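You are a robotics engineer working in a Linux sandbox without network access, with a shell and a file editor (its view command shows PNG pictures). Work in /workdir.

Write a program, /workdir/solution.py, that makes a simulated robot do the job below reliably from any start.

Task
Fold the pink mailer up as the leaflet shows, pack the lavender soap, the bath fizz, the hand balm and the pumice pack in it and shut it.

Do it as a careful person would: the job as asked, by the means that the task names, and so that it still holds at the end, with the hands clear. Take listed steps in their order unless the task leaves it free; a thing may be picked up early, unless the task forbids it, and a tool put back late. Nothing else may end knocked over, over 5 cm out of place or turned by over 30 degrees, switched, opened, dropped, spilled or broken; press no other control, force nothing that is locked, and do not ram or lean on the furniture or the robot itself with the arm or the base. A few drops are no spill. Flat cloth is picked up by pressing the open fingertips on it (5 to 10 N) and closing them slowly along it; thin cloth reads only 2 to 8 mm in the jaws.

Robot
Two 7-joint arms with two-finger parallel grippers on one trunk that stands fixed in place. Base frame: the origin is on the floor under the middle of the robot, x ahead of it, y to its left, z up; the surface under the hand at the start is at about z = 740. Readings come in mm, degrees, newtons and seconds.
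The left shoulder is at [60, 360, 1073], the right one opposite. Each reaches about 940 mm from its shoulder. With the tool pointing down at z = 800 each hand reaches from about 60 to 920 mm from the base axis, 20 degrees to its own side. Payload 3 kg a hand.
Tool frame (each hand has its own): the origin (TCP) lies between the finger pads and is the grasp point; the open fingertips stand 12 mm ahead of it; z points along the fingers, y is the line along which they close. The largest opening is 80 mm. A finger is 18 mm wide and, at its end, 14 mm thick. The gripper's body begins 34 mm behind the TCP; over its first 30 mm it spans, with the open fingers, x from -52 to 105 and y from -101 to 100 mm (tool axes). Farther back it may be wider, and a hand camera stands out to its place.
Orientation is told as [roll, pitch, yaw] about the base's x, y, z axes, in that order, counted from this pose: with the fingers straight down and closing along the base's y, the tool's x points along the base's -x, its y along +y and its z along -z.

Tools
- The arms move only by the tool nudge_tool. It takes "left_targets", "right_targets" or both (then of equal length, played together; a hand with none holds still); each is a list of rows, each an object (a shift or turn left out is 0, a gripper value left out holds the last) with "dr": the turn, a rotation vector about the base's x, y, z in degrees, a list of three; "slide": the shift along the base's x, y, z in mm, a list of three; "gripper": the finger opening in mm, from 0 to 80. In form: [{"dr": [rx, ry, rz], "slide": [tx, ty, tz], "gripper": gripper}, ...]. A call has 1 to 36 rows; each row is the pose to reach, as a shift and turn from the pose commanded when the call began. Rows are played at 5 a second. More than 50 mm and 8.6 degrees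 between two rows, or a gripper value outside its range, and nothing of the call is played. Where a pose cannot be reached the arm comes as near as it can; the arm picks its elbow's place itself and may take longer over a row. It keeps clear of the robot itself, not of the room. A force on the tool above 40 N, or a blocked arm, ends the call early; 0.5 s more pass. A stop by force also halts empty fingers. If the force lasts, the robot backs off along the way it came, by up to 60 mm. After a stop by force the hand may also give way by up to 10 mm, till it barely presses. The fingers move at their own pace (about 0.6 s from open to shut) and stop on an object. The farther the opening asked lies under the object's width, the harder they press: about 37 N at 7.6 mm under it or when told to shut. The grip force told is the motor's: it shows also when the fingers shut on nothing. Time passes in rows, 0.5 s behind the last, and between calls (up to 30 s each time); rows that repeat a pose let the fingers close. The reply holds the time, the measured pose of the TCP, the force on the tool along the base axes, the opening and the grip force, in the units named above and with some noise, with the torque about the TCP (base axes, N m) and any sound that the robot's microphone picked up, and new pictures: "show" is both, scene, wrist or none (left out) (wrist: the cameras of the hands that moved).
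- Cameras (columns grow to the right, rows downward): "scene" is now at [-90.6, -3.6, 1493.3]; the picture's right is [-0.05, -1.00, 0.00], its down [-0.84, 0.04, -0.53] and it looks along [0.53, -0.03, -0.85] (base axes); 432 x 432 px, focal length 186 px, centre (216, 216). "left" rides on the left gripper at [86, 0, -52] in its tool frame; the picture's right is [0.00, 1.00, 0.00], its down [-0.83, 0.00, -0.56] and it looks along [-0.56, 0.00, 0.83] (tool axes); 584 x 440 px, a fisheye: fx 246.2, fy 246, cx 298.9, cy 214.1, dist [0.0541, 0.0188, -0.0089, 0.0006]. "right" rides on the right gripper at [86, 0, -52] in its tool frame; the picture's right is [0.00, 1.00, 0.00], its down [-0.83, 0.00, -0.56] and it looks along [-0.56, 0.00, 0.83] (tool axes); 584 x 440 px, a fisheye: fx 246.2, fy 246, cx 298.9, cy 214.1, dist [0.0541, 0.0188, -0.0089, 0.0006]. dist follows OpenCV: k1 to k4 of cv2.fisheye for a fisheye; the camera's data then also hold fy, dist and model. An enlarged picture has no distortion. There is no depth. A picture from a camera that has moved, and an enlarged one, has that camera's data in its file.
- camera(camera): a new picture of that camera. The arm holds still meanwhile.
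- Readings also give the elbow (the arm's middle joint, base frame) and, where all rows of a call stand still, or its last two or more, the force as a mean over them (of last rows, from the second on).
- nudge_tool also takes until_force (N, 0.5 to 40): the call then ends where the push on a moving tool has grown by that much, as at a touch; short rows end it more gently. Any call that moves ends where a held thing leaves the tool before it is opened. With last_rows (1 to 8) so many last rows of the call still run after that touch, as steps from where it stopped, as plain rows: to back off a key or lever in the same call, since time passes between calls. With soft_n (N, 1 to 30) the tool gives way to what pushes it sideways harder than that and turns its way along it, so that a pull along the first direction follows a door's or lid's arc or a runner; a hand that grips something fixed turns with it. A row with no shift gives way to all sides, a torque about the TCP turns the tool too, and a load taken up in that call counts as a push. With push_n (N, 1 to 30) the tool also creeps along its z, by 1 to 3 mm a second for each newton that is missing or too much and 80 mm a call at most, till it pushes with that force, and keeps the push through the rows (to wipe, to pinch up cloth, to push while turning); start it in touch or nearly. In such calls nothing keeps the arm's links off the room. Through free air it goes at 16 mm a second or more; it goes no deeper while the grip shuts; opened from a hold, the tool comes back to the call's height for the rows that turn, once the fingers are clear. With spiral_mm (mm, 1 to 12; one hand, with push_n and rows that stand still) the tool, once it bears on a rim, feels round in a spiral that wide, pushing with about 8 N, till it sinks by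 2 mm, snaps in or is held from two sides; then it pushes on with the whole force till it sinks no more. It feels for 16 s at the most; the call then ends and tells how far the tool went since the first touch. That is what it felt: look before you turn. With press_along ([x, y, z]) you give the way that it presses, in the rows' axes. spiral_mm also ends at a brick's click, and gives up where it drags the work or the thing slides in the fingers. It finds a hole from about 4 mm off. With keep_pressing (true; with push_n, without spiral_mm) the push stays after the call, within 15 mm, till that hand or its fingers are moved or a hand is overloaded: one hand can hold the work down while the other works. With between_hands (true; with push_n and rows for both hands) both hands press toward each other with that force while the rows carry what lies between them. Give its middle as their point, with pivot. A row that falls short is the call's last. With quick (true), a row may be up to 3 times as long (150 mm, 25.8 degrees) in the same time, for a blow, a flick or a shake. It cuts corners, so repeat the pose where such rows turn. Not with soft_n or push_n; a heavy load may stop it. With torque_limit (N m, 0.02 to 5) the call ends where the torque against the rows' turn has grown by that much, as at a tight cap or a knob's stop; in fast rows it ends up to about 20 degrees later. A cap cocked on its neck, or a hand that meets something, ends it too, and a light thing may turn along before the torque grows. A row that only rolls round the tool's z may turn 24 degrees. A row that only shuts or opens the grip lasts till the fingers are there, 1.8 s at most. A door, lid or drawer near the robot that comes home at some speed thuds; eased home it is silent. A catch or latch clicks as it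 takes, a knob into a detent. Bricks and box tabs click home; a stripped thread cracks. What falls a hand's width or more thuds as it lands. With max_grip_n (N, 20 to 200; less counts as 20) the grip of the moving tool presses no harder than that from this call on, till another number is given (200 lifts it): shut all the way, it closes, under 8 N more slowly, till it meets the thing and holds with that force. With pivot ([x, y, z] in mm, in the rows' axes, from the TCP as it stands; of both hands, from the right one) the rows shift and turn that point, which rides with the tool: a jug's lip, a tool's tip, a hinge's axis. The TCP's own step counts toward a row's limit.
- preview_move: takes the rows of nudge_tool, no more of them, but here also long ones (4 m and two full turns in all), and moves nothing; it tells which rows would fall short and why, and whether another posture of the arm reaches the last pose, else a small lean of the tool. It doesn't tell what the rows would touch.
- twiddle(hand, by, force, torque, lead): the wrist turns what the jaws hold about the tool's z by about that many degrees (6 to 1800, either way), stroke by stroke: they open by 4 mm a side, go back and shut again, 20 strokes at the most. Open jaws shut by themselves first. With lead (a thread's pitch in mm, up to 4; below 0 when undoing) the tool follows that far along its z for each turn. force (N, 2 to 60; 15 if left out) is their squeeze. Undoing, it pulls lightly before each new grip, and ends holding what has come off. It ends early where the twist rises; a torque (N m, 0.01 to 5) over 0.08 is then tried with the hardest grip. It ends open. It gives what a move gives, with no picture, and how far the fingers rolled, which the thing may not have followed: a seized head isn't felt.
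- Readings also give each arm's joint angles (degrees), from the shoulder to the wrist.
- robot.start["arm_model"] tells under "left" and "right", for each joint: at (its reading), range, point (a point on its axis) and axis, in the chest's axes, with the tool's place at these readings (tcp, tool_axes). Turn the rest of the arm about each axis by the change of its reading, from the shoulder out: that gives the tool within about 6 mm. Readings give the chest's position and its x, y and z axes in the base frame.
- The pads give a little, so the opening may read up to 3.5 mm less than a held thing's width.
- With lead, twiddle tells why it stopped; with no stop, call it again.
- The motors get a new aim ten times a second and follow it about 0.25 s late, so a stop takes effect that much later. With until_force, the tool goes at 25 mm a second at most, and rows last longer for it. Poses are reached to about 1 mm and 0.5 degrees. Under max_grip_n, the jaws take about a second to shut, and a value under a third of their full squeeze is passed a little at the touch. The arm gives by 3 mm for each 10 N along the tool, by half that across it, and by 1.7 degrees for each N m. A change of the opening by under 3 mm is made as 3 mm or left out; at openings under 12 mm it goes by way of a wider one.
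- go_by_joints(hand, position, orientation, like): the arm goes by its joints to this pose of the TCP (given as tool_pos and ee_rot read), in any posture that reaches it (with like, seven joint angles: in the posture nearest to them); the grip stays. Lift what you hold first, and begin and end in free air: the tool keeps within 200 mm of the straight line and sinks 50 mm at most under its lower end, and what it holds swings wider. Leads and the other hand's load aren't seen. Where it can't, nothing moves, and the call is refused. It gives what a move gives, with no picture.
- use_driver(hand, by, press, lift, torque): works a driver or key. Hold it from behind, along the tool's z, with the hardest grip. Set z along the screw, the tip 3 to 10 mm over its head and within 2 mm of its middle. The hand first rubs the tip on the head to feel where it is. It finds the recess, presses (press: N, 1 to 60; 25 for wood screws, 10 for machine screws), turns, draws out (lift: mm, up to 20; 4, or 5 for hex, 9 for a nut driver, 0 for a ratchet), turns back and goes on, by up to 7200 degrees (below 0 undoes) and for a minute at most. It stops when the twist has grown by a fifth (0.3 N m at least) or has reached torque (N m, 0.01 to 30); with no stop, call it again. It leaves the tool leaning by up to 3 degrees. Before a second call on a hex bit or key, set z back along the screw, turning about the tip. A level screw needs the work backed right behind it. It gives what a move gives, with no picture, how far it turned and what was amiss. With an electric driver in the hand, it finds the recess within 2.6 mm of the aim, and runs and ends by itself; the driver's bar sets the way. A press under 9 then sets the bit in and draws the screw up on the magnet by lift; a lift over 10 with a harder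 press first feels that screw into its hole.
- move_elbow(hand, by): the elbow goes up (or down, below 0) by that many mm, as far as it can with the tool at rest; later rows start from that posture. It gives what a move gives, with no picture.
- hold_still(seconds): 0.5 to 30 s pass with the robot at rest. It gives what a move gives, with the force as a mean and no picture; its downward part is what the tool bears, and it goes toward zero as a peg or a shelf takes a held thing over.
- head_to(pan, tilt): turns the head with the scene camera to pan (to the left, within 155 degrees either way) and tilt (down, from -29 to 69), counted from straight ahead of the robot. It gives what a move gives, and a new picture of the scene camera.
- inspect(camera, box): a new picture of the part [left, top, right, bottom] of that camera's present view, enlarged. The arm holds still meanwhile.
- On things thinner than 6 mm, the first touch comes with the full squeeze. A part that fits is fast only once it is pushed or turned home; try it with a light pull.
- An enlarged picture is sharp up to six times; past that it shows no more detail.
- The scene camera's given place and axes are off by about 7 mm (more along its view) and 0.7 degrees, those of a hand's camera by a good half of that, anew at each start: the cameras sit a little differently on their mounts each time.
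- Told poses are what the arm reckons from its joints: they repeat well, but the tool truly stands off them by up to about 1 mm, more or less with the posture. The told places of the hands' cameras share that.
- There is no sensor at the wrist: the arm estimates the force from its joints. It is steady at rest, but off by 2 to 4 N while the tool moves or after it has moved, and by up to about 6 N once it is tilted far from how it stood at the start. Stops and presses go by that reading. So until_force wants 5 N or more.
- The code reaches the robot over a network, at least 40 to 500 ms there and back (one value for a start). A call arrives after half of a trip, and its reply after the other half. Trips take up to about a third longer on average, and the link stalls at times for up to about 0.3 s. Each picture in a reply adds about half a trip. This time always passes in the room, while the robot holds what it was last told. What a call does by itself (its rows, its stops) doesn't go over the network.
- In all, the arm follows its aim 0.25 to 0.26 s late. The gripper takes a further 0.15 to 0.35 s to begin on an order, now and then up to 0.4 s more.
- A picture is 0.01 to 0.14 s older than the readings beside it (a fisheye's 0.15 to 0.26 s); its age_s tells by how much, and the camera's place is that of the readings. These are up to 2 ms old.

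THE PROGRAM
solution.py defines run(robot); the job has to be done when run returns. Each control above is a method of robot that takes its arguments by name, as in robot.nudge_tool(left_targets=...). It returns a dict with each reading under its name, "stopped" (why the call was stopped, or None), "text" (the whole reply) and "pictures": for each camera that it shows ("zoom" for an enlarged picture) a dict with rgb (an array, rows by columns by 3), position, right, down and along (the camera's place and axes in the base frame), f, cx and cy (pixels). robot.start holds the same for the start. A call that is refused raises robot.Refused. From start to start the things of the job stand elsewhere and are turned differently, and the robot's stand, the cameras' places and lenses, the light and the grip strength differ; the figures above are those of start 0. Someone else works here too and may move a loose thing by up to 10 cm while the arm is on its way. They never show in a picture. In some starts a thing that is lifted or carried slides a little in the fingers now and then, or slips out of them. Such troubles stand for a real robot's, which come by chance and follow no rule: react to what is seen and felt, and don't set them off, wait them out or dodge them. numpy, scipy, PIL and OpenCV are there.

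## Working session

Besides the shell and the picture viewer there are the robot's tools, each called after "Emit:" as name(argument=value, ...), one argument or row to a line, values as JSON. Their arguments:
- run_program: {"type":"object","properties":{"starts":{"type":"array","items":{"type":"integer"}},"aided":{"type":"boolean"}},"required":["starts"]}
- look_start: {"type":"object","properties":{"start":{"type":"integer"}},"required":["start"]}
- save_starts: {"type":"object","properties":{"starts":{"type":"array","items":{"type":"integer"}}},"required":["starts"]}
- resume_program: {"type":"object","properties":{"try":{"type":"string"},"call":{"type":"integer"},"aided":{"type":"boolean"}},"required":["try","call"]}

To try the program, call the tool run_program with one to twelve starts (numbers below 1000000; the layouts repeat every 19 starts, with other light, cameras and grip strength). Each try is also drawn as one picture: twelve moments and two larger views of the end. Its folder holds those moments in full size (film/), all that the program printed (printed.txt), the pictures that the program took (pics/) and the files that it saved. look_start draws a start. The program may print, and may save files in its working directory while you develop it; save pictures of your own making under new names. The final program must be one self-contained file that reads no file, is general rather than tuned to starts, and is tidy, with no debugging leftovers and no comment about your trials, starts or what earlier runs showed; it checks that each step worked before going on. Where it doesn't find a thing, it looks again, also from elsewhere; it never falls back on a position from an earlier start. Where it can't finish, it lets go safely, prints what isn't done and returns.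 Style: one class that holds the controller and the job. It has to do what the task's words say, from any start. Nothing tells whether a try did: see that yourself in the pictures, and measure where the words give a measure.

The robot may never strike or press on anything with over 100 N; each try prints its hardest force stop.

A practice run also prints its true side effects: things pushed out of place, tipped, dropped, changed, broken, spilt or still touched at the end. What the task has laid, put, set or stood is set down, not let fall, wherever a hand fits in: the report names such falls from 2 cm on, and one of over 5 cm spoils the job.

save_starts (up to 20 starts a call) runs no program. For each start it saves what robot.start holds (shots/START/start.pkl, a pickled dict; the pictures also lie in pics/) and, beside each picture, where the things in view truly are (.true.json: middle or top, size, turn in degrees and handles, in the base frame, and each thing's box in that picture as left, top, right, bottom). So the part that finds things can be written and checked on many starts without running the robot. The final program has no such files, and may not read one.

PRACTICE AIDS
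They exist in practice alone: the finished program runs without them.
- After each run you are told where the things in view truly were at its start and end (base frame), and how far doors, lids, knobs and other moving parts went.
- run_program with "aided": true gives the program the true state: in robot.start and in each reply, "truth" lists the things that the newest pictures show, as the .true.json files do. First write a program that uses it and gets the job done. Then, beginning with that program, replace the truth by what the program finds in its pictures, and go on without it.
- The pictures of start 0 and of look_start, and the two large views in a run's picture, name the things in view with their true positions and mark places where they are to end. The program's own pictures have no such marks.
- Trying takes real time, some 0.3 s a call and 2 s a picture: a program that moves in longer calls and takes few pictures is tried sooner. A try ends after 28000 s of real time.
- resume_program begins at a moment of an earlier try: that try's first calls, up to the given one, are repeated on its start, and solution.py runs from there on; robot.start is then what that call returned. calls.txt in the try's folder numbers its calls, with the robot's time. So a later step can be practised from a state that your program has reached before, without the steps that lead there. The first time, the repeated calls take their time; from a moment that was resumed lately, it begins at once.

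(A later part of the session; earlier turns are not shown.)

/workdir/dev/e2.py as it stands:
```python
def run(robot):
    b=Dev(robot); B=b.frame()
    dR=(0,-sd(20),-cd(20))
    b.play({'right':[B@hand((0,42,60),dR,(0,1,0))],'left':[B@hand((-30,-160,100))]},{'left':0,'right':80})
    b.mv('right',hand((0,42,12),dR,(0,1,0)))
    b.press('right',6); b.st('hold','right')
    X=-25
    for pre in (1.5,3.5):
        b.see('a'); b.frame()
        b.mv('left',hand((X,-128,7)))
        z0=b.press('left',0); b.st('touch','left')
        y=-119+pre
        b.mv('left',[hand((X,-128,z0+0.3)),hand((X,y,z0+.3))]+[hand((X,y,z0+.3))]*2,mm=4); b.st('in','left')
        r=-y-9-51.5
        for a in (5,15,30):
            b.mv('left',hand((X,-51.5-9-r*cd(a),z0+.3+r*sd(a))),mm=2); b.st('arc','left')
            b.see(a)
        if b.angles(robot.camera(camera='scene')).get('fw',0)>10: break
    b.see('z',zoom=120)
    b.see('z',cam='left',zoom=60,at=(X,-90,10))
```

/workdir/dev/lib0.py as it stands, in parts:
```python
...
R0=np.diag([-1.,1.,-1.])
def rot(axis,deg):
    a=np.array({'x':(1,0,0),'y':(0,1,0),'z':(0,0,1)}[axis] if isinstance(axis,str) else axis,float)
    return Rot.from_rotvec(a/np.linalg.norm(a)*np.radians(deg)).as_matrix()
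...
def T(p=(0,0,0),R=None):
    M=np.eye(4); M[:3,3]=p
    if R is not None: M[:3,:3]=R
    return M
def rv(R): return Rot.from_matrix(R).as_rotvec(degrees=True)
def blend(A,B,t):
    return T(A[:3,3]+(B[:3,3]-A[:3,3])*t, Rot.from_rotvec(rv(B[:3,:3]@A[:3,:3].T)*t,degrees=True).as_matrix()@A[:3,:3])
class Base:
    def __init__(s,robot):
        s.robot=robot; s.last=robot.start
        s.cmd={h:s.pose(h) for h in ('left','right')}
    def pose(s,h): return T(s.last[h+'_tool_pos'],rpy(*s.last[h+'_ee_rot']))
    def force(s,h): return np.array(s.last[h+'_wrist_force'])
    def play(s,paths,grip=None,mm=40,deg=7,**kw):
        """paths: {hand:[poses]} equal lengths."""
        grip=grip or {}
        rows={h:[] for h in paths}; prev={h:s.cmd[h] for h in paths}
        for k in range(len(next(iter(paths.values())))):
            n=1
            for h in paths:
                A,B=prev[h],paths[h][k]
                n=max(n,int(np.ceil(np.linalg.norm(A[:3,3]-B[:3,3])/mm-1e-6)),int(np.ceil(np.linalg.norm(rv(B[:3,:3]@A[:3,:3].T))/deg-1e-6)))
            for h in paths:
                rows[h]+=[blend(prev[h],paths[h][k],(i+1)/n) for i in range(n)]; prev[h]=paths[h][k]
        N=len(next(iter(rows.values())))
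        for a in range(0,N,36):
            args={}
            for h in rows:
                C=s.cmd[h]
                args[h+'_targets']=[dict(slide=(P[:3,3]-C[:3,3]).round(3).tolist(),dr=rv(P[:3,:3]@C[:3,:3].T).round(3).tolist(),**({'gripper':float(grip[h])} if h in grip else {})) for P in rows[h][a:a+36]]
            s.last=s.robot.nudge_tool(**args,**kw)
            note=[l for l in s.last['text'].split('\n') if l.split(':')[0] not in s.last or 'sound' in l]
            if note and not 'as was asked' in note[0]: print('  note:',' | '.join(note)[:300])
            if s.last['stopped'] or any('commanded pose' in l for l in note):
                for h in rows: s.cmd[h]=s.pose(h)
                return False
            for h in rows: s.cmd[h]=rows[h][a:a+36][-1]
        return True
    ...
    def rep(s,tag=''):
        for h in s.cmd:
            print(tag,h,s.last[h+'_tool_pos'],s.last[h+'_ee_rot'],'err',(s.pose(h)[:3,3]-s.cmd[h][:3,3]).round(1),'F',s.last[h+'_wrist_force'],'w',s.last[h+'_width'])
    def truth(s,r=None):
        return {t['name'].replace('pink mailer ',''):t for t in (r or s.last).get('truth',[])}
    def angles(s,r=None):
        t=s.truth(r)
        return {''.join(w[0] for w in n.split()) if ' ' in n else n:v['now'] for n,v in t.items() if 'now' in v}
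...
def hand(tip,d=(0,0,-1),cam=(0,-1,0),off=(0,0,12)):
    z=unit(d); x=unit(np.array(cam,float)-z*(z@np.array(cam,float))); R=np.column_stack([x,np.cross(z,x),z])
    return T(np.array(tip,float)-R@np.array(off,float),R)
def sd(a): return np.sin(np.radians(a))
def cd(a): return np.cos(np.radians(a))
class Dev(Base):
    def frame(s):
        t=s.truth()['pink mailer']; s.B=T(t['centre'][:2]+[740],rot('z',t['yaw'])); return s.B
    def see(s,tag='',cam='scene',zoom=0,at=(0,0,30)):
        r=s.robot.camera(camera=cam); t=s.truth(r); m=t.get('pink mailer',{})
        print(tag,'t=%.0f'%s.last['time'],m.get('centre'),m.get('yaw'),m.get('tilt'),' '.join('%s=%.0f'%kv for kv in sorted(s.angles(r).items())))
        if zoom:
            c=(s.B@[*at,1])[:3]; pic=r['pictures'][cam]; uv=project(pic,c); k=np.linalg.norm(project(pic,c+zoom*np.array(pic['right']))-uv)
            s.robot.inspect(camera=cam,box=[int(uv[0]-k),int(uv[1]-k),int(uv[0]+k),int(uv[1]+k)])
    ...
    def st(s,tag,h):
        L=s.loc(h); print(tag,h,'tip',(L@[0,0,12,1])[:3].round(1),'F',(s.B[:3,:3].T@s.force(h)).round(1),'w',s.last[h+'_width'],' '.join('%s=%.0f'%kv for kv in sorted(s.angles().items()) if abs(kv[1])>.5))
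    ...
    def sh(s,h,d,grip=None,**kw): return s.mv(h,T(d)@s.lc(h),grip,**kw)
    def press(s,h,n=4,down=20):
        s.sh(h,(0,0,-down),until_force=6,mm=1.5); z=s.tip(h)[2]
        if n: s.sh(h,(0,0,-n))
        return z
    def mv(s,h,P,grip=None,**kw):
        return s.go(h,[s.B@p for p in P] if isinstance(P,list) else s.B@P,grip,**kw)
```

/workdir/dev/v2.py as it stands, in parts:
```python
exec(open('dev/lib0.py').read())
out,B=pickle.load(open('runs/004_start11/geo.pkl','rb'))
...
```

```bash
cd /workdir; python3 - <<'E'
s=open('dev/lib0.py').read()
a=s.index('def blend'); b=s.index('class Base')
s=s[:a]+'''def split(R,h):
    d=R[:,2]; ax=np.cross([0,0,-1.],d); n=np.linalg.norm(ax)
    lean=ax/n*np.arctan2(n,-d[2]) if n>1e-9 else np.zeros(3)
    Q=Rot.from_rotvec(-lean).as_matrix()@R@R0
    mid=-85 if h=='left' else 85
    return lean,(np.degrees(np.arctan2(Q[1,0],Q[0,0]))-mid+180)%360-180+mid
def blend(A,B,t,h):
    (la,ya),(lb,yb)=split(A[:3,:3],h),split(B[:3,:3],h)
    return T(A[:3,3]+(B[:3,3]-A[:3,3])*t,Rot.from_rotvec(la+(lb-la)*t).as_matrix()@rot('z',ya+(yb-ya)*t)@R0)
def turn(A,B,h):
    (la,ya),(lb,yb)=split(A[:3,:3],h),split(B[:3,:3],h)
    return np.hypot(np.degrees(np.linalg.norm(la-lb)),ya-yb)
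KNOWN=('time','left_','right_','chest','head pan','left joints allow','right joints allow')
'''+s[b:]
s=s.replace("np.linalg.norm(rv(B[:3,:3]@A[:3,:3].T))/deg","turn(A,B,h)/deg").replace("(i+1)/n)","(i+1)/n,h)").replace("deg=7","deg=6")
s=s.replace("if l.split(':')[0] not in s.last or 'sound' in l]","if not l.startswith(KNOWN)]")
s=s.replace("""                for h in rows: s.cmd[h]=s.pose(h)
                return False""","""                for h in rows: s.cmd[h]=s.pose(h)
                if 'until_force' not in kw and s.strict: s.rep(); print(s.last['left_joint angles'],s.last['right_joint angles']); raise RuntimeError('short')
                return False""").replace("class Base:","class Base:\n    strict=True")
open('dev/lib0.py','w').write(s)
E
cat > dev/tail.py <<'E'
_run=run
def run(robot):
    try: _run(robot)
    except RuntimeError as e: print('ABORT',e)
E
cat > mk.sh <<'E'
cat dev/lib0.py $@ dev/tail.py > solution.py; python3 -m py_compile solution.py
E
sh mk.sh dev/e2.py
```

```text
(no output)
```

Emit:
run_program(
  starts=[11],
  aided=true,
)

```text
start 11: the program ran to its end; ended at 42 s after 30 calls; force stops 1, the hardest at 40 N; side effects: gift box is still touched; picture: runs/009_start11/film.png
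truly, at the start (base frame, mm): pink mailer middle [482.0, -4.0, 741.0], turned -88.0 degrees; lavender soap middle [384.0, 219.0, 749.0], turned 143.0 degrees; pink mailer inside top [486.0, -4.0, 743.0], turned -88.0 degrees; bath fizz middle [403.0, 371.0, 749.0], turned -88.0 degrees; hand balm middle [430.0, -338.0, 749.0], turned -157.0 degrees; pumice pack middle [571.0, -418.0, 749.0], turned -167.0 degrees; pink mailer right inner wall middle [488.0, -195.0, 741.0], turned to -0.0 degrees (shut 90.0, open 0.0); pink mailer right wall top middle [487.0, -164.0, 741.0], turned to -0.0 degrees (shut 90.0, open 0.0); pink mailer right outer wall middle [486.0, -132.0, 741.0], turned to -0.0 degrees (shut 90.0, open 0.0); pink mailer left inner wall middle [476.0, 187.0, 741.0], turned to -0.0 degrees (shut 90.0, open 0.0); pink mailer left wall top middle [477.0, 156.0, 741.0], turned to -0.0 degrees (shut 90.0, open 0.0); pink mailer right back ear middle [565.0, -119.0, 741.0], turned to 0.0 degrees (shut 90.0, open 0.0); pink mailer right front ear middle [407.0, -124.0, 741.0], turned to -0.0 degrees (shut 90.0, open 0.0); pink mailer left back ear middle [558.0, 116.0, 741.0], turned to 0.0 degrees (shut 90.0, open 0.0); pink mailer left outer wall middle [478.0, 123.0, 741.0], turned to -0.0 degrees (shut 90.0, open 0.0); pink mailer left lid wing middle [639.0, 109.0, 741.0], turned to 0.0 degrees (shut 90.0, open 0.0)
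truly, at the end (base frame, mm): pink mailer middle [485.0, -4.0, 742.0], turned -89.0 degrees; lavender soap middle [384.0, 219.0, 749.0], turned 143.0 degrees; pink mailer inside top [489.0, -4.0, 743.0], turned -89.0 degrees; bath fizz middle [403.0, 371.0, 749.0], turned -88.0 degrees; hand balm middle [430.0, -338.0, 749.0], turned -157.0 degrees; pumice pack middle [571.0, -418.0, 749.0], turned -167.0 degrees; pink mailer back wall middle [566.0, -2.0, 742.0], turned to 0.0 degrees (shut 90.0, open 0.0); pink mailer front wall middle [405.0, -6.0, 742.0], turned to -0.0 degrees (shut 90.0, open 0.0); pink mailer left front ear middle [403.0, 112.0, 742.0], turned to 0.0 degrees (shut 90.0, open 0.0); pink mailer lid middle [645.0, 0.0, 742.0], turned to -0.0 degrees (shut 90.0, open 0.0); pink mailer left back ear middle [561.0, 116.0, 742.0], turned to 0.0 degrees (shut 90.0, open 0.0); pink mailer right back ear middle [567.0, -119.0, 742.0], turned to 0.0 degrees (shut 90.0, open 0.0); pink mailer left outer wall middle [482.0, 124.0, 742.0], turned to 0.0 degrees (shut 90.0, open 0.0); pink mailer right outer wall middle [488.0, -131.0, 742.0], turned to 0.0 degrees (shut 90.0, open 0.0); pink mailer right front ear middle [409.0, -123.0, 742.0], turned to 0.0 degrees (shut 90.0, open 0.0); pink mailer left lid wing middle [642.0, 108.0, 742.0], turned to 0.0 degrees (shut 90.0, open 0.0)
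truly, parts that move: pink mailer right inner wall turns from 90 (shut) to 0 (open) degrees: -0 at the start, -0 to -0 on the way, -0 at the end; pink mailer right wall top turns from 90 (shut) to 0 (open) degrees: -0 at the start, -0 to -0 on the way, -0 at the end; pink mailer right outer wall turns from 90 (shut) to 0 (open) degrees: -0 at the start, -0 to -0 on the way, 0 at the end; pink mailer left inner wall turns from 90 (shut) to 0 (open) degrees: -0 at the start, -0 to -0 on the way, -0 at the end; pink mailer left wall top turns from 90 (shut) to 0 (open) degrees: -0 at the start, -0 to -0 on the way, -0 at the end; pink mailer right back ear turns from 90 (shut) to 0 (open) degrees: 0 at the start, 0 to 0 on the way, 0 at the end; pink mailer right front ear turns from 90 (shut) to 0 (open) degrees: -0 at the start, -0 to -0 on the way, 0 at the end; pink mailer left back ear turns from 90 (shut) to 0 (open) degrees: 0 at the start, 0 to 0 on the way, 0 at the end
hold right tip [-0.3 42.6  5.6] F [ 0.1 -0.8 13.4] w 80.1 
a t=12 [482.0, -4.0, 742.0] -88.0 0 bw=0 fw=-0 lbe=0 lfe=0 lid=-0 llw=0 low=0 rbe=0 rlw=0 row=0
  note: stops so far: 1, the hardest at 40 N | stopped in row 7 (left hand): the force on the tool passed its limit at 40 N (the readings are from after the stop); the commanded pose is now the measured one
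touch left tip [ -24.6 -128.5    0.5] F [ 2.3 -0.7  0.1] w 0.0 
  note: stops so far: 1, the hardest at 40 N
in left tip [ -25.  -117.6    0.6] F [ 0.8 -1.1  0.9] w 0.0 
  note: stops so far: 1, the hardest at 40 N
arc left tip [ -24.6 -117.     5.3] F [ 0.1 -0.2  1. ] w 0.0 
5 t=20 [483.0, -4.0, 742.0] -88.0 0 bw=0 fw=-0 lbe=0 lfe=0 lid=-0 llw=0 low=0 rbe=0 rfe=0 row=0
  note: stops so far: 1, the hardest at 40 N
arc left tip [ -25.1 -115.5   15.3] F [-0.1 -0.1  0.1] w 0.0 
15 t=22 [483.0, -4.0, 742.0] -88.0 0 bw=0 fw=-0 lbe=0 lfe=0 lid=-0 llw=0 low=0 rbe=0 rfe=0 row=0
  note: stops so far: 1, the hardest at 40 N
arc left tip [ -25.2 -109.5   28.7] F [ 0.4 -0.5  0.8] w 0.0 
30 t=25 [483.0, -4.0, 742.0] -88.0 0 bw=0 fw=-0 lbe=0 lfe=0 lid=-0 llw=0 low=0 rbe=0 rfe=0 row=0
a t=25 [483.0, -4.0, 742.0] -88.0 0 bw=0 fw=-0 lbe=0 lfe=0 lid=0 llw=0 low=0 rbe=0 rfe=0 row=0
  note: stops so far: 1, the hardest at 40 N
  note: stops so far: 1, the hardest at 40 N | stopped in row 8 (left hand): the force on the tool changed by as much as was asked; the commanded pose now lies on the row's line, as far along as the tool got
touch left tip [ -25.5 -127.9    0.2] F [1.4 0.2 2. ] w 0.0 
  note: stops so far: 1, the hardest at 40 N
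in left tip [ -25.5 -115.8    0.5] F [2.5 0.2 1.2] w 0.0 
  note: stops so far: 1, the hardest at 40 N
arc left tip [ -24.7 -115.1    6.2] F [-0.2 -1.4  0.1] w 0.0 
5 t=34 [485.0, -4.0, 742.0] -89.0 0 bw=0 fw=-0 lbe=0 lfe=0 lid=0 llw=0 low=0 rbe=0 rfe=0 row=0
  note: stops so far: 1, the hardest at 40 N
arc left tip [ -25.2 -113.5   15.1] F [ 1.4 -0.6  0.7] w 0.0 
15 t=36 [485.0, -4.0, 742.0] -89.0 0 bw=0 fw=-0 lbe=0 lfe=0 lid=0 llw=0 low=0 rbe=0 rfe=0 row=0
  note: stops so far: 1, the hardest at 40 N
arc left tip [ -24.8 -108.7   27.9] F [ 0.4 -2.   1.4] w 0.0 
30 t=39 [485.0, -4.0, 742.0] -89.0 0 bw=0 fw=-0 lbe=0 lfe=0 lid=-0 llw=0 low=0 rbe=0 rfe=0 row=0
z t=39 [485.0, -4.0, 742.0] -89.0 0 bw=0 fw=-0 lbe=0 lfe=0 lid=-0 llw=0 low=0 rbe=0 rfe=0 row=0
z t=39 [485.0, -4.0, 742.0] -89.0 0 bw=0 fw=-0 lbe=0 lfe=0 lid=-0 llw=0 low=0 rbe=0 rfe=0 row=0
```

```bash
cd /workdir; cat > dev/v3.py <<'E'
import json,numpy as np,collections
D=[]
for s in range(19):
    T={}
    for c in ['scene','left','right']:
        for t in json.load(open(f'shots/{s}/pics/000_{c}.true.json'))['things']: T[t['name'].replace('pink mailer ','')]=t
    D.append(T)
fr=[(np.array(T['pink mailer']['centre'][:2]),np.radians(T['pink mailer']['yaw'])) for T in D]
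R=lambda a:np.array([[np.cos(a),-np.sin(a)],[np.sin(a),np.cos(a)]])
for it in range(5):
    acc=collections.defaultdict(list)
    for T,(c,a) in zip(D,fr):
        for n,t in T.items():
            if 'pivot' in t or n=='pink mailer':
                for k in('centre','pivot'):
                    if k in t: acc[n,k].append((np.array(t[k][:2])-c)@R(a))
    M={k:np.mean(v,0) for k,v in acc.items()}
    for i,T in enumerate(D):
        ks=[k for k in M if k[0] in T]; A=np.array([M[k] for k in ks]); Bq=np.array([T[k[0]][k[1]][:2] for k in ks])
        a0,b0=A.mean(0),Bq.mean(0); H=(A-a0).T@(Bq-b0); a=np.arctan2(H[0,1]-H[1,0],H[0,0]+H[1,1]); fr[i]=(b0-R(a)@a0,a)
for n in sorted({k[0] for k in M}): print(n,len(acc[n,'centre']),M[n,'centre'].round(1),M.get((n,'pivot'),np.zeros(2)).round(1))
json.dump([[*c,np.degrees(a)] for c,a in fr],open('dev/frames.json','w'))
E
python3 dev/v3.py
```

```text
back wall 11 [ 0.1 80.5] [ 0.1 51.6]
front wall 7 [  0.1 -80. ] [  0.2 -51.6]
left back ear 13 [-117.3   79.1] [-94.7  81.4]
left front ear 10 [-117.4  -79. ] [-95.  -81.2]
left inner wall 16 [-1.913e+02  1.000e-01] [-163.     0.2]
left lid wing 12 [-107.9  159.8] [-86.8 157.9]
left outer wall 14 [-1.274e+02  1.000e-01] [-98.3   0.1]
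left wall top 16 [-159.8    0.2] [-156.2    0.2]
lid 11 [  0.2 159.5] [  0.2 109.4]
pink mailer 19 [ 0. -0.] [0. 0.]
right back ear 13 [117.5  79.1] [94.9 81.3]
right front ear 11 [117.4 -79.2] [ 94.9 -81.5]
right inner wall 11 [191.3  -0. ] [163.1  -0.2]
right lid wing 13 [108.3 159.8] [ 87.  157.7]
right outer wall 11 [ 1.276e+02 -1.000e-01] [98.3  0. ]
right wall top 10 [159.8  -0. ] [156.4   0. ]
tuck flap 8 [  0.3 234.7] [2.000e-01 2.091e+02]
```

```bash
cd /workdir; python3 - <<'E'
s=open('dev/lib0.py').read()
s=s.replace("'right joints allow')","'right joints allow','stops so far')")
s=s.replace("""        t=s.truth()['pink mailer']; s.B=T(t['centre'][:2]+[740],rot('z',t['yaw'])); return s.B
""","""        t=s.truth(r); m=t['pink mailer']; A=[(0,0)]; Q=[m['centre'][:2]]
        for n,p in {'back wall':(0,51.6),'front wall':(0,-51.6),'left outer wall':(-98.3,0),'right outer wall':(98.3,0)}.items():
            if n in t: A.append(p); Q.append(t[n]['pivot'][:2])
        for n,p,par in (('left wall top',(-156.3,0),'left outer wall'),('right wall top',(156.3,0),'right outer wall'),('left inner wall',(-163,0),'left wall top'),('right inner wall',(163,0),'right wall top'),('lid',(0,109.4),0),('tuck flap',(0,209.1),0),('left lid wing',(-86.9,157.8),0),('right lid wing',(86.9,157.8),0),('left back ear',(-94.9,81.3),0),('right back ear',(94.9,81.3),0),('left front ear',(-94.9,-81.3),0),('right front ear',(94.9,-81.3),0)):
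            if n in t and t[n]['pivot'][2]<743: A.append(p); Q.append(t[n]['pivot'][:2])
        A,Q=np.array(A,float),np.array(Q); a0,b0=A.mean(0),Q.mean(0); H=(A-a0).T@(Q-b0)
        a=np.degrees(np.arctan2(H[0,1]-H[1,0],H[0,0]+H[1,1])) if np.abs(A).max()>90 else m['yaw']
        R=rot('z',a); s.B=T([*(b0-R[:2,:2]@a0),740],R); return s.B
""").replace("def frame(s):","def frame(s,r=None):")
s=s.replace("""        print(tag,'t=%.0f'%s.last['time'],m.get('centre'),m.get('yaw'),m.get('tilt'),' '.join('%s=%.0f'%kv for kv in sorted(s.angles(r).items())))
""","""        s.A=s.angles(r); s.seen=r
        print(tag,'t=%.0f'%s.last['time'],m.get('centre'),m.get('yaw'),m.get('tilt'),' '.join('%s=%.0f'%kv for kv in sorted(s.A.items()) if abs(kv[1])>.5))
""")
open('dev/lib0.py','w').write(s)
E
cat > dev/e3.py <<'E'
def run(robot):
    b=Dev(robot); B=b.frame()
    dR=(0,-sd(20),-cd(20))
    b.play({'right':[B@hand((0,42,60),dR,(0,1,0))],'left':[B@hand((-30,-160,100))]},{'left':0,'right':80})
    b.mv('right',hand((0,42,12),dR,(0,1,0)))
    b.press('right',8); b.st('hold','right')
    X=-15
    def trial(name,H,pre,k,step):
        b.see('a'); b.frame(b.seen)
        b.mv('left',[H(-116,30),H(-116,4)]); b.mv('left',[H(-116,0.7)]*2,mm=1.5); b.st('low','left')
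        path=[H(-112,.7),H(-110+pre,.7)]
        for a in np.arange(1,12)*2.:
            r=58.4-pre-k*a; path.append(H(-51.6-r*cd(a),.7+r*sd(a)))
        b.mv('left',path[:2]+path[1+step::step],mm=10); b.st(name,'left'); b.see(name)
        if b.A.get('fw',0)>5:
            b.see('z',cam='left',zoom=60,at=(X,-90,10))
        b.sh('left',(0,-25,0)); b.see('released')
    Hx=lambda y,z: hand((X,y,z),off=(-9,0,12))
    trial('x slow',Hx,1,.2,1)
    trial('x fast',Hx,2,.3,3)
    Hy=lambda y,z: hand((X,y,z),cam=(-1,0,0),off=(0,0,12))@T((0,14,0))
    b.sh('left',(0,-30,60))
    print(Hy(-110,0))
    trial('outer face',Hy,1,.2,1)
    trial('outer face fast',Hy,2,.3,3)
E
sh mk.sh dev/e3.py; python3 -c "
exec(open('dev/lib0.py').read())
print(hand((0,0,0),cam=(-1,0,0)))"
```

```text
[[-1.  0.  0.  0.]
 [ 0.  1.  0.  0.]
 [ 0.  0. -1. 12.]
 [ 0.  0.  0.  1.]]
```

```bash
cd /workdir; python3 - <<'E'
s=open('dev/e3.py').read()
s=s.replace("Hy=lambda y,z: hand((X,y,z),cam=(-1,0,0),off=(0,0,12))@T((0,14,0))","Hy=lambda y,z: hand((X,y,z),cam=(-1,0,0),off=(0,34,12))")
s=s.replace("b.sh('left',(0,-30,60))\n    print(Hy(-110,0))","b.mv('left',Hy(-130,50),grip=40)")
open('dev/e3.py','w').write(s)
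E
sh mk.sh dev/e3.py
```

```text
(no output)
```

Emit:
run_program(
  starts=[11],
  aided=true,
)

```text
start 11: the program ran to its end; ended at 50 s after 33 calls; force stops 0; side effects: gift box is still touched; picture: runs/010_start11/film.png
truly, at the start (base frame, mm): pink mailer middle [482.0, -4.0, 741.0], turned -88.0 degrees; lavender soap middle [384.0, 219.0, 749.0], turned 143.0 degrees; pink mailer inside top [486.0, -4.0, 743.0], turned -88.0 degrees; bath fizz middle [403.0, 371.0, 749.0], turned -88.0 degrees; hand balm middle [430.0, -338.0, 749.0], turned -157.0 degrees; pumice pack middle [571.0, -418.0, 749.0], turned -167.0 degrees; pink mailer right inner wall middle [488.0, -195.0, 741.0], turned to -0.0 degrees (shut 90.0, open 0.0); pink mailer right wall top middle [487.0, -164.0, 741.0], turned to -0.0 degrees (shut 90.0, open 0.0); pink mailer right outer wall middle [486.0, -132.0, 741.0], turned to -0.0 degrees (shut 90.0, open 0.0); pink mailer left inner wall middle [476.0, 187.0, 741.0], turned to -0.0 degrees (shut 90.0, open 0.0); pink mailer left wall top middle [477.0, 156.0, 741.0], turned to -0.0 degrees (shut 90.0, open 0.0); pink mailer right back ear middle [565.0, -119.0, 741.0], turned to 0.0 degrees (shut 90.0, open 0.0); pink mailer right front ear middle [407.0, -124.0, 741.0], turned to -0.0 degrees (shut 90.0, open 0.0); pink mailer left back ear middle [558.0, 116.0, 741.0], turned to 0.0 degrees (shut 90.0, open 0.0); pink mailer left outer wall middle [478.0, 123.0, 741.0], turned to -0.0 degrees (shut 90.0, open 0.0); pink mailer left lid wing middle [639.0, 109.0, 741.0], turned to 0.0 degrees (shut 90.0, open 0.0)
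truly, at the end (base frame, mm): pink mailer middle [486.0, -4.0, 742.0], turned -88.0 degrees; lavender soap middle [384.0, 219.0, 749.0], turned 143.0 degrees; pink mailer inside top [490.0, -4.0, 743.0], turned -88.0 degrees; bath fizz middle [403.0, 371.0, 749.0], turned -88.0 degrees; hand balm middle [430.0, -338.0, 749.0], turned -157.0 degrees; pumice pack middle [571.0, -418.0, 749.0], turned -167.0 degrees; pink mailer back wall middle [566.0, -2.0, 742.0], turned to 0.1 degrees (shut 90.0, open 0.0); pink mailer front wall middle [405.0, -6.0, 742.0], turned to 1.0 degrees (shut 90.0, open 0.0); pink mailer lid middle [645.0, 0.0, 742.0], turned to -0.1 degrees (shut 90.0, open 0.0); pink mailer left back ear middle [561.0, 115.0, 742.0], turned to 0.0 degrees (shut 90.0, open 0.0); pink mailer right back ear middle [568.0, -119.0, 742.0], turned to 0.0 degrees (shut 90.0, open 0.0); pink mailer left front ear middle [403.0, 111.0, 742.0], turned to -0.0 degrees (shut 90.0, open 0.0); pink mailer left outer wall middle [482.0, 123.0, 742.0], turned to 0.6 degrees (shut 90.0, open 0.0); pink mailer right outer wall middle [489.0, -132.0, 742.0], turned to 0.6 degrees (shut 90.0, open 0.0); pink mailer left lid wing middle [642.0, 108.0, 742.0], turned to 0.0 degrees (shut 90.0, open 0.0); pink mailer right front ear middle [410.0, -124.0, 742.0], turned to -0.0 degrees (shut 90.0, open 0.0)
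truly, parts that move: pink mailer right inner wall turns from 90 (shut) to 0 (open) degrees: -0 at the start, -0 to -0 on the way, -0 at the end; pink mailer right wall top turns from 90 (shut) to 0 (open) degrees: -0 at the start, -0 to -0 on the way, -0 at the end; pink mailer right outer wall turns from 90 (shut) to 0 (open) degrees: -0 at the start, -0 to 1 on the way, 0.6 at the end; pink mailer left inner wall turns from 90 (shut) to 0 (open) degrees: -0 at the start, -0 to -0 on the way, -0 at the end; pink mailer left wall top turns from 90 (shut) to 0 (open) degrees: -0 at the start, -0 to -0 on the way, -0 at the end; pink mailer right back ear turns from 90 (shut) to 0 (open) degrees: 0 at the start, 0 to 0 on the way, 0 at the end; pink mailer right front ear turns from 90 (shut) to 0 (open) degrees: -0 at the start, -0 to -0 on the way, -0 at the end; pink mailer left back ear turns from 90 (shut) to 0 (open) degrees: 0 at the start, 0 to 0 on the way, 0 at the end
hold right tip [-0.7 42.6  5.3] F [ 1.5 -4.9 19.7] w 80.1 
a t=12 [482.0, -4.0, 742.0] -88.0 0 
low left tip [ -14.6 -125.7    1.4] F [ 1.6 -1.   1.1] w 0.0 
x slow left tip [ -14.6 -109.9   21.1] F [ 0.8 -1.2  0.5] w 0.0 
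x slow t=19 [483.0, -4.0, 742.0] -88.0 0 
released t=21 [483.0, -4.0, 742.0] -88.0 0 
a t=21 [483.0, -4.0, 742.0] -88.0 0 
low left tip [ -14.7 -125.4    1.1] F [0.3 0.1 0.8] w 0.0 
x fast left tip [ -14.6 -109.1   16.3] F [0.9 0.3 0.4] w 0.0 fw=1 low=1
x fast t=27 [485.0, -4.0, 741.0] -88.0 0 fw=1 low=1
released t=28 [485.0, -4.0, 742.0] -88.0 0 fw=1 low=1
a t=33 [485.0, -4.0, 742.0] -88.0 0 fw=1 low=1
low left tip [ -15.1 -150.2    1.3] F [-0.2 -2.2  1. ] w 39.9 fw=1 low=1
outer face left tip [ -14.6 -139.4   19.8] F [-0.7 -9.9  0.9] w 37.8 bw=6 fw=3 low=1 row=1
outer face t=40 [486.0, -4.0, 746.0] -88.0 6 bw=6 fw=3 low=1 row=1
released t=41 [486.0, -4.0, 742.0] -88.0 0 fw=1 low=1 row=1
a t=41 [486.0, -4.0, 742.0] -88.0 0 fw=1 low=1 row=1
low left tip [ -14.8 -150.5    1. ] F [ 1.  -0.1  1.2] w 39.9 fw=1 low=1 row=1
outer face fast left tip [ -14.7 -139.4   15.3] F [ -0.1 -12.3  -0.3] w 37.8 bw=4 fw=2 low=1 row=1
outer face fast t=47 [487.0, -4.0, 746.0] -88.0 5 bw=4 fw=2 low=1 row=1
released t=49 [486.0, -4.0, 742.0] -88.0 0 fw=1 low=1 row=1
```

```bash
cd /workdir; cat > dev/e4.py <<'E'
def run(robot):
    b=Dev(robot); B=b.frame()
    dR=(0,-sd(26),-cd(26)); X=-40
    Hy=lambda y,z: hand((X,y,z),cam=(-1,0,0),off=(0,54,12))
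    b.play({'right':[B@hand((10,-30,60),dR,(0,1,0))],'left':[B@Hy(-150,100)]},{'left':80,'right':80})
    b.mv('right',hand((10,-30,12),dR,(0,1,0)))
    b.press('right',6); b.st('hold','right')
    b.mv('left',[Hy(-116,30),Hy(-116,4)]); b.mv('left',[Hy(-116,0.5)]*2,mm=1.5); b.st('low','left')
    pre=1.;k=.1
    P=lambda a:Hy(-51.6-(58.4-pre-k*a)*cd(a),.5+(58.4-pre-k*a)*sd(a))
    b.mv('left',[Hy(-112,.5)]+[P(a) for a in range(0,21,2)],mm=10); b.st('20','left'); b.see('20')
    b.mv('left',[P(a) for a in range(22,37,2)],mm=10); b.st('36','left'); b.see('36',zoom=120)
    b.sh('left',(0,-25,0)); b.see('released')
    robot.hold_still(seconds=10); b.see('10s'); b.frame(b.seen)
    Hx=lambda y,z: hand((X,y,z),(0,sd(20),-cd(20)),off=(-9,0,12))
    b.mv('left',[Hy(-160,60),Hx(-160,60)],grip=0)
    for goal in (60,90,110,130,150):
        a0=b.A.get('fw',30)
        if a0<15: raise RuntimeError('flat')
        if goal==90:
            b.sh('right',(0,0,15)); b.mv('right',hand((10,25,12),dR,(0,1,0)));b.press('right',6)
        Q=lambda a:Hx(-51.6-60*cd(a),max(2,58*sd(a)-14)) if a<70 else Hx(-51.6-47*cd(a)-1.5*sd(a),47*sd(a)-1.5*cd(a))
        b.mv('left',T((0,-25,0))@Q(a0))
        b.mv('left',[Q(a) for a in np.arange(a0,goal,5)]+[Q(goal)]*2); b.st('push','left'); b.see(goal)
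        b.mv('left',[Q(a) for a in np.arange(goal,max(a0,goal-50),-10)]+[T((0,-25,0))@Q(max(a0,goal-50))]); b.see('released')
        robot.hold_still(seconds=10); b.see('10s')
E
sh mk.sh dev/e4.py
```

```text
(no output)
```

Emit:
run_program(
  starts=[11],
  aided=true,
)

```text
start 11: the program ran to its end; ended at 40 s after 16 calls; force stops 0; side effects: gift box is still touched; picture: runs/011_start11/film.png
truly, at the start (base frame, mm): pink mailer middle [482.0, -4.0, 741.0], turned -88.0 degrees; lavender soap middle [384.0, 219.0, 749.0], turned 143.0 degrees; pink mailer inside top [486.0, -4.0, 743.0], turned -88.0 degrees; bath fizz middle [403.0, 371.0, 749.0], turned -88.0 degrees; hand balm middle [430.0, -338.0, 749.0], turned -157.0 degrees; pumice pack middle [571.0, -418.0, 749.0], turned -167.0 degrees; pink mailer right inner wall middle [488.0, -195.0, 741.0], turned to -0.0 degrees (shut 90.0, open 0.0); pink mailer right wall top middle [487.0, -164.0, 741.0], turned to -0.0 degrees (shut 90.0, open 0.0); pink mailer right outer wall middle [486.0, -132.0, 741.0], turned to -0.0 degrees (shut 90.0, open 0.0); pink mailer left inner wall middle [476.0, 187.0, 741.0], turned to -0.0 degrees (shut 90.0, open 0.0); pink mailer left wall top middle [477.0, 156.0, 741.0], turned to -0.0 degrees (shut 90.0, open 0.0); pink mailer right back ear middle [565.0, -119.0, 741.0], turned to 0.0 degrees (shut 90.0, open 0.0); pink mailer right front ear middle [407.0, -124.0, 741.0], turned to -0.0 degrees (shut 90.0, open 0.0); pink mailer left back ear middle [558.0, 116.0, 741.0], turned to 0.0 degrees (shut 90.0, open 0.0); pink mailer left outer wall middle [478.0, 123.0, 741.0], turned to -0.0 degrees (shut 90.0, open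 0.0); pink mailer left lid wing middle [639.0, 109.0, 741.0], turned to 0.0 degrees (shut 90.0, open 0.0)
truly, at the end (base frame, mm): pink mailer middle [483.0, -4.0, 741.0], turned -88.0 degrees; lavender soap middle [384.0, 219.0, 749.0], turned 143.0 degrees; pink mailer inside top [487.0, -3.0, 743.0], turned -88.0 degrees; bath fizz middle [403.0, 371.0, 749.0], turned -88.0 degrees; hand balm middle [430.0, -338.0, 749.0], turned -157.0 degrees; pumice pack middle [571.0, -418.0, 749.0], turned -167.0 degrees; pink mailer front wall middle [403.0, -6.0, 742.0], turned to 1.2 degrees (shut 90.0, open 0.0); pink mailer back wall middle [564.0, -1.0, 741.0], turned to -0.0 degrees (shut 90.0, open 0.0); pink mailer right outer wall middle [487.0, -131.0, 742.0], turned to 0.0 degrees (shut 90.0, open 0.0); pink mailer right front ear middle [408.0, -123.0, 742.0], turned to 0.0 degrees (shut 90.0, open 0.0); pink mailer left front ear middle [401.0, 111.0, 742.0], turned to 0.0 degrees (shut 90.0, open 0.0); pink mailer left outer wall middle [479.0, 124.0, 742.0], turned to 0.0 degrees (shut 90.0, open 0.0); pink mailer right back ear middle [566.0, -118.0, 742.0], turned to 0.0 degrees (shut 90.0, open 0.0); pink mailer right wall top middle [488.0, -163.0, 742.0], turned to -0.0 degrees (shut 90.0, open 0.0); pink mailer left back ear middle [559.0, 116.0, 742.0], turned to 0.0 degrees (shut 90.0, open 0.0); pink mailer left wall top middle [478.0, 156.0, 742.0], turned to -0.0 degrees (shut 90.0, open 0.0)
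truly, parts that move: pink mailer right inner wall turns from 90 (shut) to 0 (open) degrees: -0 at the start, -0 to -0 on the way, -0 at the end; pink mailer right wall top turns from 90 (shut) to 0 (open) degrees: -0 at the start, -0 to -0 on the way, -0 at the end; pink mailer right outer wall turns from 90 (shut) to 0 (open) degrees: -0 at the start, -0 to -0 on the way, 0 at the end; pink mailer left inner wall turns from 90 (shut) to 0 (open) degrees: -0 at the start, -0 to -0 on the way, -0 at the end; pink mailer left wall top turns from 90 (shut) to 0 (open) degrees: -0 at the start, -0 to -0 on the way, -0 at the end; pink mailer right back ear turns from 90 (shut) to 0 (open) degrees: 0 at the start, 0 to 0 on the way, 0 at the end; pink mailer right front ear turns from 90 (shut) to 0 (open) degrees: -0 at the start, -0 to -0 on the way, 0 at the end; pink mailer left back ear turns from 90 (shut) to 0 (open) degrees: 0 at the start, 0 to 0 on the way, 0 at the end
hold right tip [ 10.5 -29.9   6.5] F [ 3.4 -2.6 17.3] w 80.1 
low left tip [ -39.9 -170.1    1. ] F [ 0.9 -0.5  1.1] w 80.1 
20 left tip [ -40.4 -157.6   20.2] F [ 0.7 -0.9  0.7] w 80.1 fw=1
20 t=18 [483.0, -4.0, 741.0] -88.0 0 fw=1
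36 left tip [ -40.1 -148.9   32.6] F [-0.  -1.1  0.7] w 80.1 fw=1
36 t=21 [483.0, -4.0, 741.0] -88.0 0 fw=1
released t=23 [483.0, -4.0, 741.0] -88.0 0 fw=1
10s t=23 [483.0, -4.0, 741.0] -88.0 0 fw=1
ABORT flat
```

```bash
cd /workdir; python3 - <<'E'
s=open('dev/e4.py').read()
a=s.index("    pre=1.;k=.1"); e=s.index("    b.sh('left',(0,-25,0)); b.see('released')")
s=s[:a]+'''    b.see('a')
    P=lambda a,r:Hy(-51.6-r*cd(a),.3+r*sd(a))
    r=55.5
    b.mv('left',[Hy(-112,.3),P(0,r)],mm=10); b.st('0','left')
    for a in (2,4,7,10,15,20,25,30,36):
        F=-(b.B[:3,:3].T@b.force('left'))[1]
        r-=np.clip((12-F)*.15,-1,1.5)
        b.mv('left',P(a,r),mm=3); b.st('%d r=%.1f'%(a,r),'left')
    b.see('36',zoom=120)
'''+s[e:]
open('dev/e4.py','w').write(s)
E
sh mk.sh dev/e4.py
```

```text
(no output)
```

Emit:
run_program(
  starts=[11],
  aided=true,
)

```text
start 11: the program ran to its end; ended at 46 s after 24 calls; force stops 0; side effects: gift box is still touched; picture: runs/012_start11/film.png
truly, at the start (base frame, mm): pink mailer middle [482.0, -4.0, 741.0], turned -88.0 degrees; lavender soap middle [384.0, 219.0, 749.0], turned 143.0 degrees; pink mailer inside top [486.0, -4.0, 743.0], turned -88.0 degrees; bath fizz middle [403.0, 371.0, 749.0], turned -88.0 degrees; hand balm middle [430.0, -338.0, 749.0], turned -157.0 degrees; pumice pack middle [571.0, -418.0, 749.0], turned -167.0 degrees; pink mailer right inner wall middle [488.0, -195.0, 741.0], turned to -0.0 degrees (shut 90.0, open 0.0); pink mailer right wall top middle [487.0, -164.0, 741.0], turned to -0.0 degrees (shut 90.0, open 0.0); pink mailer right outer wall middle [486.0, -132.0, 741.0], turned to -0.0 degrees (shut 90.0, open 0.0); pink mailer left inner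 wall middle [476.0, 187.0, 741.0], turned to -0.0 degrees (shut 90.0, open 0.0); pink mailer left wall top middle [477.0, 156.0, 741.0], turned to -0.0 degrees (shut 90.0, open 0.0); pink mailer right back ear middle [565.0, -119.0, 741.0], turned to 0.0 degrees (shut 90.0, open 0.0); pink mailer right front ear middle [407.0, -124.0, 741.0], turned to -0.0 degrees (shut 90.0, open 0.0); pink mailer left back ear middle [558.0, 116.0, 741.0], turned to 0.0 degrees (shut 90.0, open 0.0); pink mailer left outer wall middle [478.0, 123.0, 741.0], turned to -0.0 degrees (shut 90.0, open 0.0); pink mailer left lid wing middle [639.0, 109.0, 741.0], turned to 0.0 degrees (shut 90.0, open 0.0)
truly, at the end (base frame, mm): pink mailer middle [488.0, -4.0, 741.0], turned -90.0 degrees; lavender soap middle [384.0, 219.0, 749.0], turned 143.0 degrees; pink mailer inside top [492.0, -4.0, 743.0], turned -90.0 degrees; bath fizz middle [403.0, 371.0, 749.0], turned -88.0 degrees; hand balm middle [430.0, -338.0, 749.0], turned -157.0 degrees; pumice pack middle [571.0, -418.0, 749.0], turned -167.0 degrees; pink mailer front wall middle [408.0, -4.0, 742.0], turned to 0.1 degrees (shut 90.0, open 0.0); pink mailer back wall middle [569.0, -5.0, 741.0], turned to -0.0 degrees (shut 90.0, open 0.0); pink mailer right front ear middle [409.0, -122.0, 742.0], turned to 0.0 degrees (shut 90.0, open 0.0); pink mailer right outer wall middle [488.0, -132.0, 742.0], turned to 0.0 degrees (shut 90.0, open 0.0); pink mailer left front ear middle [409.0, 113.0, 742.0], turned to 0.0 degrees (shut 90.0, open 0.0); pink mailer left outer wall middle [489.0, 123.0, 742.0], turned to 0.0 degrees (shut 90.0, open 0.0); pink mailer right back ear middle [567.0, -122.0, 742.0], turned to 0.0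 degrees (shut 90.0, open 0.0); pink mailer right wall top middle [488.0, -164.0, 742.0], turned to -0.0 degrees (shut 90.0, open 0.0); pink mailer left back ear middle [568.0, 113.0, 742.0], turned to 0.0 degrees (shut 90.0, open 0.0); pink mailer left wall top middle [489.0, 155.0, 742.0], turned to -0.0 degrees (shut 90.0, open 0.0)
truly, parts that move: pink mailer right inner wall turns from 90 (shut) to 0 (open) degrees: -0 at the start, -0 to -0 on the way, -0 at the end; pink mailer right wall top turns from 90 (shut) to 0 (open) degrees: -0 at the start, -0 to -0 on the way, -0 at the end; pink mailer right outer wall turns from 90 (shut) to 0 (open) degrees: -0 at the start, -0 to -0 on the way, 0 at the end; pink mailer left inner wall turns from 90 (shut) to 0 (open) degrees: -0 at the start, -0 to -0 on the way, -0 at the end; pink mailer left wall top turns from 90 (shut) to 0 (open) degrees: -0 at the start, -0 to -0 on the way, -0 at the end; pink mailer right back ear turns from 90 (shut) to 0 (open) degrees: 0 at the start, 0 to 0 on the way, 0 at the end; pink mailer right front ear turns from 90 (shut) to 0 (open) degrees: -0 at the start, -0 to -0 on the way, 0 at the end; pink mailer left back ear turns from 90 (shut) to 0 (open) degrees: 0 at the start, 0 to 0 on the way, 0 at the end
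hold right tip [ 10.5 -29.8   6.5] F [ 3.3 -3.  17.3] w 80.1 
low left tip [ -39.9 -170.4    1. ] F [ 0.8 -0.7  1.2] w 80.1 
a t=15 [483.0, -4.0, 741.0] -88.0 0 
0 left tip [ -39.5 -162.2    0.8] F [ 0.5 -2.6  1.4] w 79.5 
2 r=54.1 left tip [ -39.7 -160.8    1.7] F [-1.5 -5.   0.2] w 79.2 
4 r=53.0 left tip [ -40.2 -159.8    3. ] F [-0.6 -5.2  0.3] w 79.2 fw=2
7 r=52.0 left tip [ -40.5 -158.9    5.6] F [-1.6 -6.6 -0.4] w 78.9 fw=4
10 r=51.2 left tip [ -40.1 -158.1    7.5] F [-1.1 -7.8  1.3] w 78.9 fw=6
15 r=50.6 left tip [ -40.7 -156.8   11.3] F [-1.2 -4.5 -1.1] w 79.2 fw=10
20 r=49.4 left tip [ -40.5 -154.4   15.5] F [-0.7 -4.5 -3.2] w 78.9 fw=13
25 r=48.3 left tip [ -39.1 -148.9   21. ] F [0.  0.5 0.4] w 80.1 
30 r=46.8 left tip [ -39.4 -145.8   24. ] F [ 1.  -0.5  0.9] w 80.1 
36 r=45.3 left tip [ -40.2 -142.3   27.5] F [0.5 0.6 0. ] w 80.1 
36 t=27 [489.0, -5.0, 741.0] -90.0 0 
released t=29 [489.0, -4.0, 741.0] -90.0 0 
10s t=29 [488.0, -4.0, 741.0] -90.0 0 
ABORT flat
```

```bash
cd /workdir; python3 - <<'E'
s=open('dev/e4.py').read()
s=s.replace("X=-40","X=-5").replace("(10,-30,","(0,5,").replace("b.press('right',6)","b.press('right',10)").replace("(10,25,12)","(0,25,12)")
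a=s.index("    r=55.5"); e=s.index("    b.see('36',zoom=120)")
s=s[:a]+'''    R=lambda a:55-a*.22
    b.mv('left',[Hy(-112,.3),P(0,56)]+[P(a,R(a)) for a in range(2,25,2)],mm=10); b.st('24','left')
    b.mv('left',[P(a,R(a)) for a in range(27,43,3)],mm=10); b.st('42','left')
'''+s[e:]
s=s.replace("b.mv('left',Q(a0))","")
open('dev/e4.py','w').write(s)
E
sh mk.sh dev/e4.py
```

```text
(no output)
```

Emit:
run_program(
  starts=[11],
  aided=true,
)

```text
start 11: the program ran to its end; ended at 19 s after 8 calls; force stops 1, the hardest at 40 N; side effects: gift box is still touched; picture: runs/013_start11/film.png
truly, at the start (base frame, mm): pink mailer middle [482.0, -4.0, 741.0], turned -88.0 degrees; lavender soap middle [384.0, 219.0, 749.0], turned 143.0 degrees; pink mailer inside top [486.0, -4.0, 743.0], turned -88.0 degrees; bath fizz middle [403.0, 371.0, 749.0], turned -88.0 degrees; hand balm middle [430.0, -338.0, 749.0], turned -157.0 degrees; pumice pack middle [571.0, -418.0, 749.0], turned -167.0 degrees; pink mailer right inner wall middle [488.0, -195.0, 741.0], turned to -0.0 degrees (shut 90.0, open 0.0); pink mailer right wall top middle [487.0, -164.0, 741.0], turned to -0.0 degrees (shut 90.0, open 0.0); pink mailer right outer wall middle [486.0, -132.0, 741.0], turned to -0.0 degrees (shut 90.0, open 0.0); pink mailer left inner wall middle [476.0, 187.0, 741.0], turned to -0.0 degrees (shut 90.0, open 0.0); pink mailer left wall top middle [477.0, 156.0, 741.0], turned to -0.0 degrees (shut 90.0, open 0.0); pink mailer right back ear middle [565.0, -119.0, 741.0], turned to 0.0 degrees (shut 90.0, open 0.0); pink mailer right front ear middle [407.0, -124.0, 741.0], turned to -0.0 degrees (shut 90.0, open 0.0); pink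 mailer left back ear middle [558.0, 116.0, 741.0], turned to 0.0 degrees (shut 90.0, open 0.0); pink mailer left outer wall middle [478.0, 123.0, 741.0], turned to -0.0 degrees (shut 90.0, open 0.0); pink mailer left lid wing middle [639.0, 109.0, 741.0], turned to 0.0 degrees (shut 90.0, open 0.0)
truly, at the end (base frame, mm): pink mailer middle [488.0, -3.0, 741.0], turned -88.0 degrees; lavender soap middle [384.0, 219.0, 749.0], turned 143.0 degrees; pink mailer inside top [492.0, -3.0, 743.0], turned -88.0 degrees; bath fizz middle [403.0, 371.0, 749.0], turned -88.0 degrees; hand balm middle [430.0, -338.0, 749.0], turned -157.0 degrees; pumice pack middle [571.0, -418.0, 749.0], turned -167.0 degrees; pink mailer back wall middle [569.0, 0.0, 742.0], turned to 0.0 degrees (shut 90.0, open 0.0); pink mailer front wall middle [408.0, -5.0, 742.0], turned to 0.7 degrees (shut 90.0, open 0.0); pink mailer left outer wall middle [485.0, 125.0, 742.0], turned to 0.0 degrees (shut 90.0, open 0.0); pink mailer right outer wall middle [492.0, -130.0, 742.0], turned to 0.0 degrees (shut 90.0, open 0.0); pink mailer left back ear middle [564.0, 117.0, 742.0], turned to 0.0 degrees (shut 90.0, open 0.0); pink mailer right back ear middle [571.0, -118.0, 742.0], turned to 0.0 degrees (shut 90.0, open 0.0); pink mailer left front ear middle [406.0, 113.0, 742.0], turned to -0.0 degrees (shut 90.0, open 0.0); pink mailer right front ear middle [412.0, -122.0, 742.0], turned to -0.0 degrees (shut 90.0, open 0.0); pink mailer lid middle [648.0, 2.0, 742.0], turned to 0.1 degrees (shut 90.0, open 0.0); pink mailer left wall top middle [484.0, 157.0, 742.0], turned to -0.0 degrees (shut 90.0, open 0.0)
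truly, parts that move: pink mailer right inner wall turns from 90 (shut) to 0 (open) degrees: -0 at the start, -0 to -0 on the way, -0 at the end; pink mailer right wall top turns from 90 (shut) to 0 (open) degrees: -0 at the start, -0 to -0 on the way, -0 at the end; pink mailer right outer wall turns from 90 (shut) to 0 (open) degrees: -0 at the start, -0 to -0 on the way, 0 at the end; pink mailer left inner wall turns from 90 (shut) to 0 (open) degrees: -0 at the start, -0 to -0 on the way, -0 at the end; pink mailer left wall top turns from 90 (shut) to 0 (open) degrees: -0 at the start, -0 to -0 on the way, -0 at the end; pink mailer right back ear turns from 90 (shut) to 0 (open) degrees: 0 at the start, 0 to 0 on the way, 0 at the end; pink mailer right front ear turns from 90 (shut) to 0 (open) degrees: -0 at the start, -0 to -0 on the way, -0 at the end; pink mailer left back ear turns from 90 (shut) to 0 (open) degrees: 0 at the start, 0 to 0 on the way, 0 at the end
hold right tip [0.1 5.4 6.5] F [ 7.2 -5.1 27.1] w 79.8 
low left tip [  -4.7 -170.1    1.2] F [0.7 0.1 1.8] w 80.1 
a t=15 [483.0, -4.0, 741.0] -88.0 0 
  note: stopped in row 14 (right hand): the force on the tool passed its limit at 40 N (the readings are from after the stop); the commanded pose is now the measured one
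 left [326.2, -2.6, 767.4] [-0.4, 0.2, -88.1] err [0. 0. 0.] F [1.1, -0.7, 0.8] w 80.1
 right [496.4, -2.4, 757.6] [0.1, -25.4, -178.5] err [3.5 1.4 9.8] F [1.7, -0.7, 0.1] w 80.1
[35.7, 24.0, 13.7, 143.7, -21.9, 14.3, -18.5] [13.8, 45.3, 23.4, 104.1, -3.9, 55.2, -144.7]
ABORT short
```

```bash
cd /workdir; sed -i "s/b.press('right',10)/b.press('right',7)/; s/R=lambda a:55-a\*.22/R=lambda a:56-min(a,20)*.13-max(0,a-20)*.04/" dev/e4.py; sh mk.sh dev/e4.py
```

```text
(no output)
```

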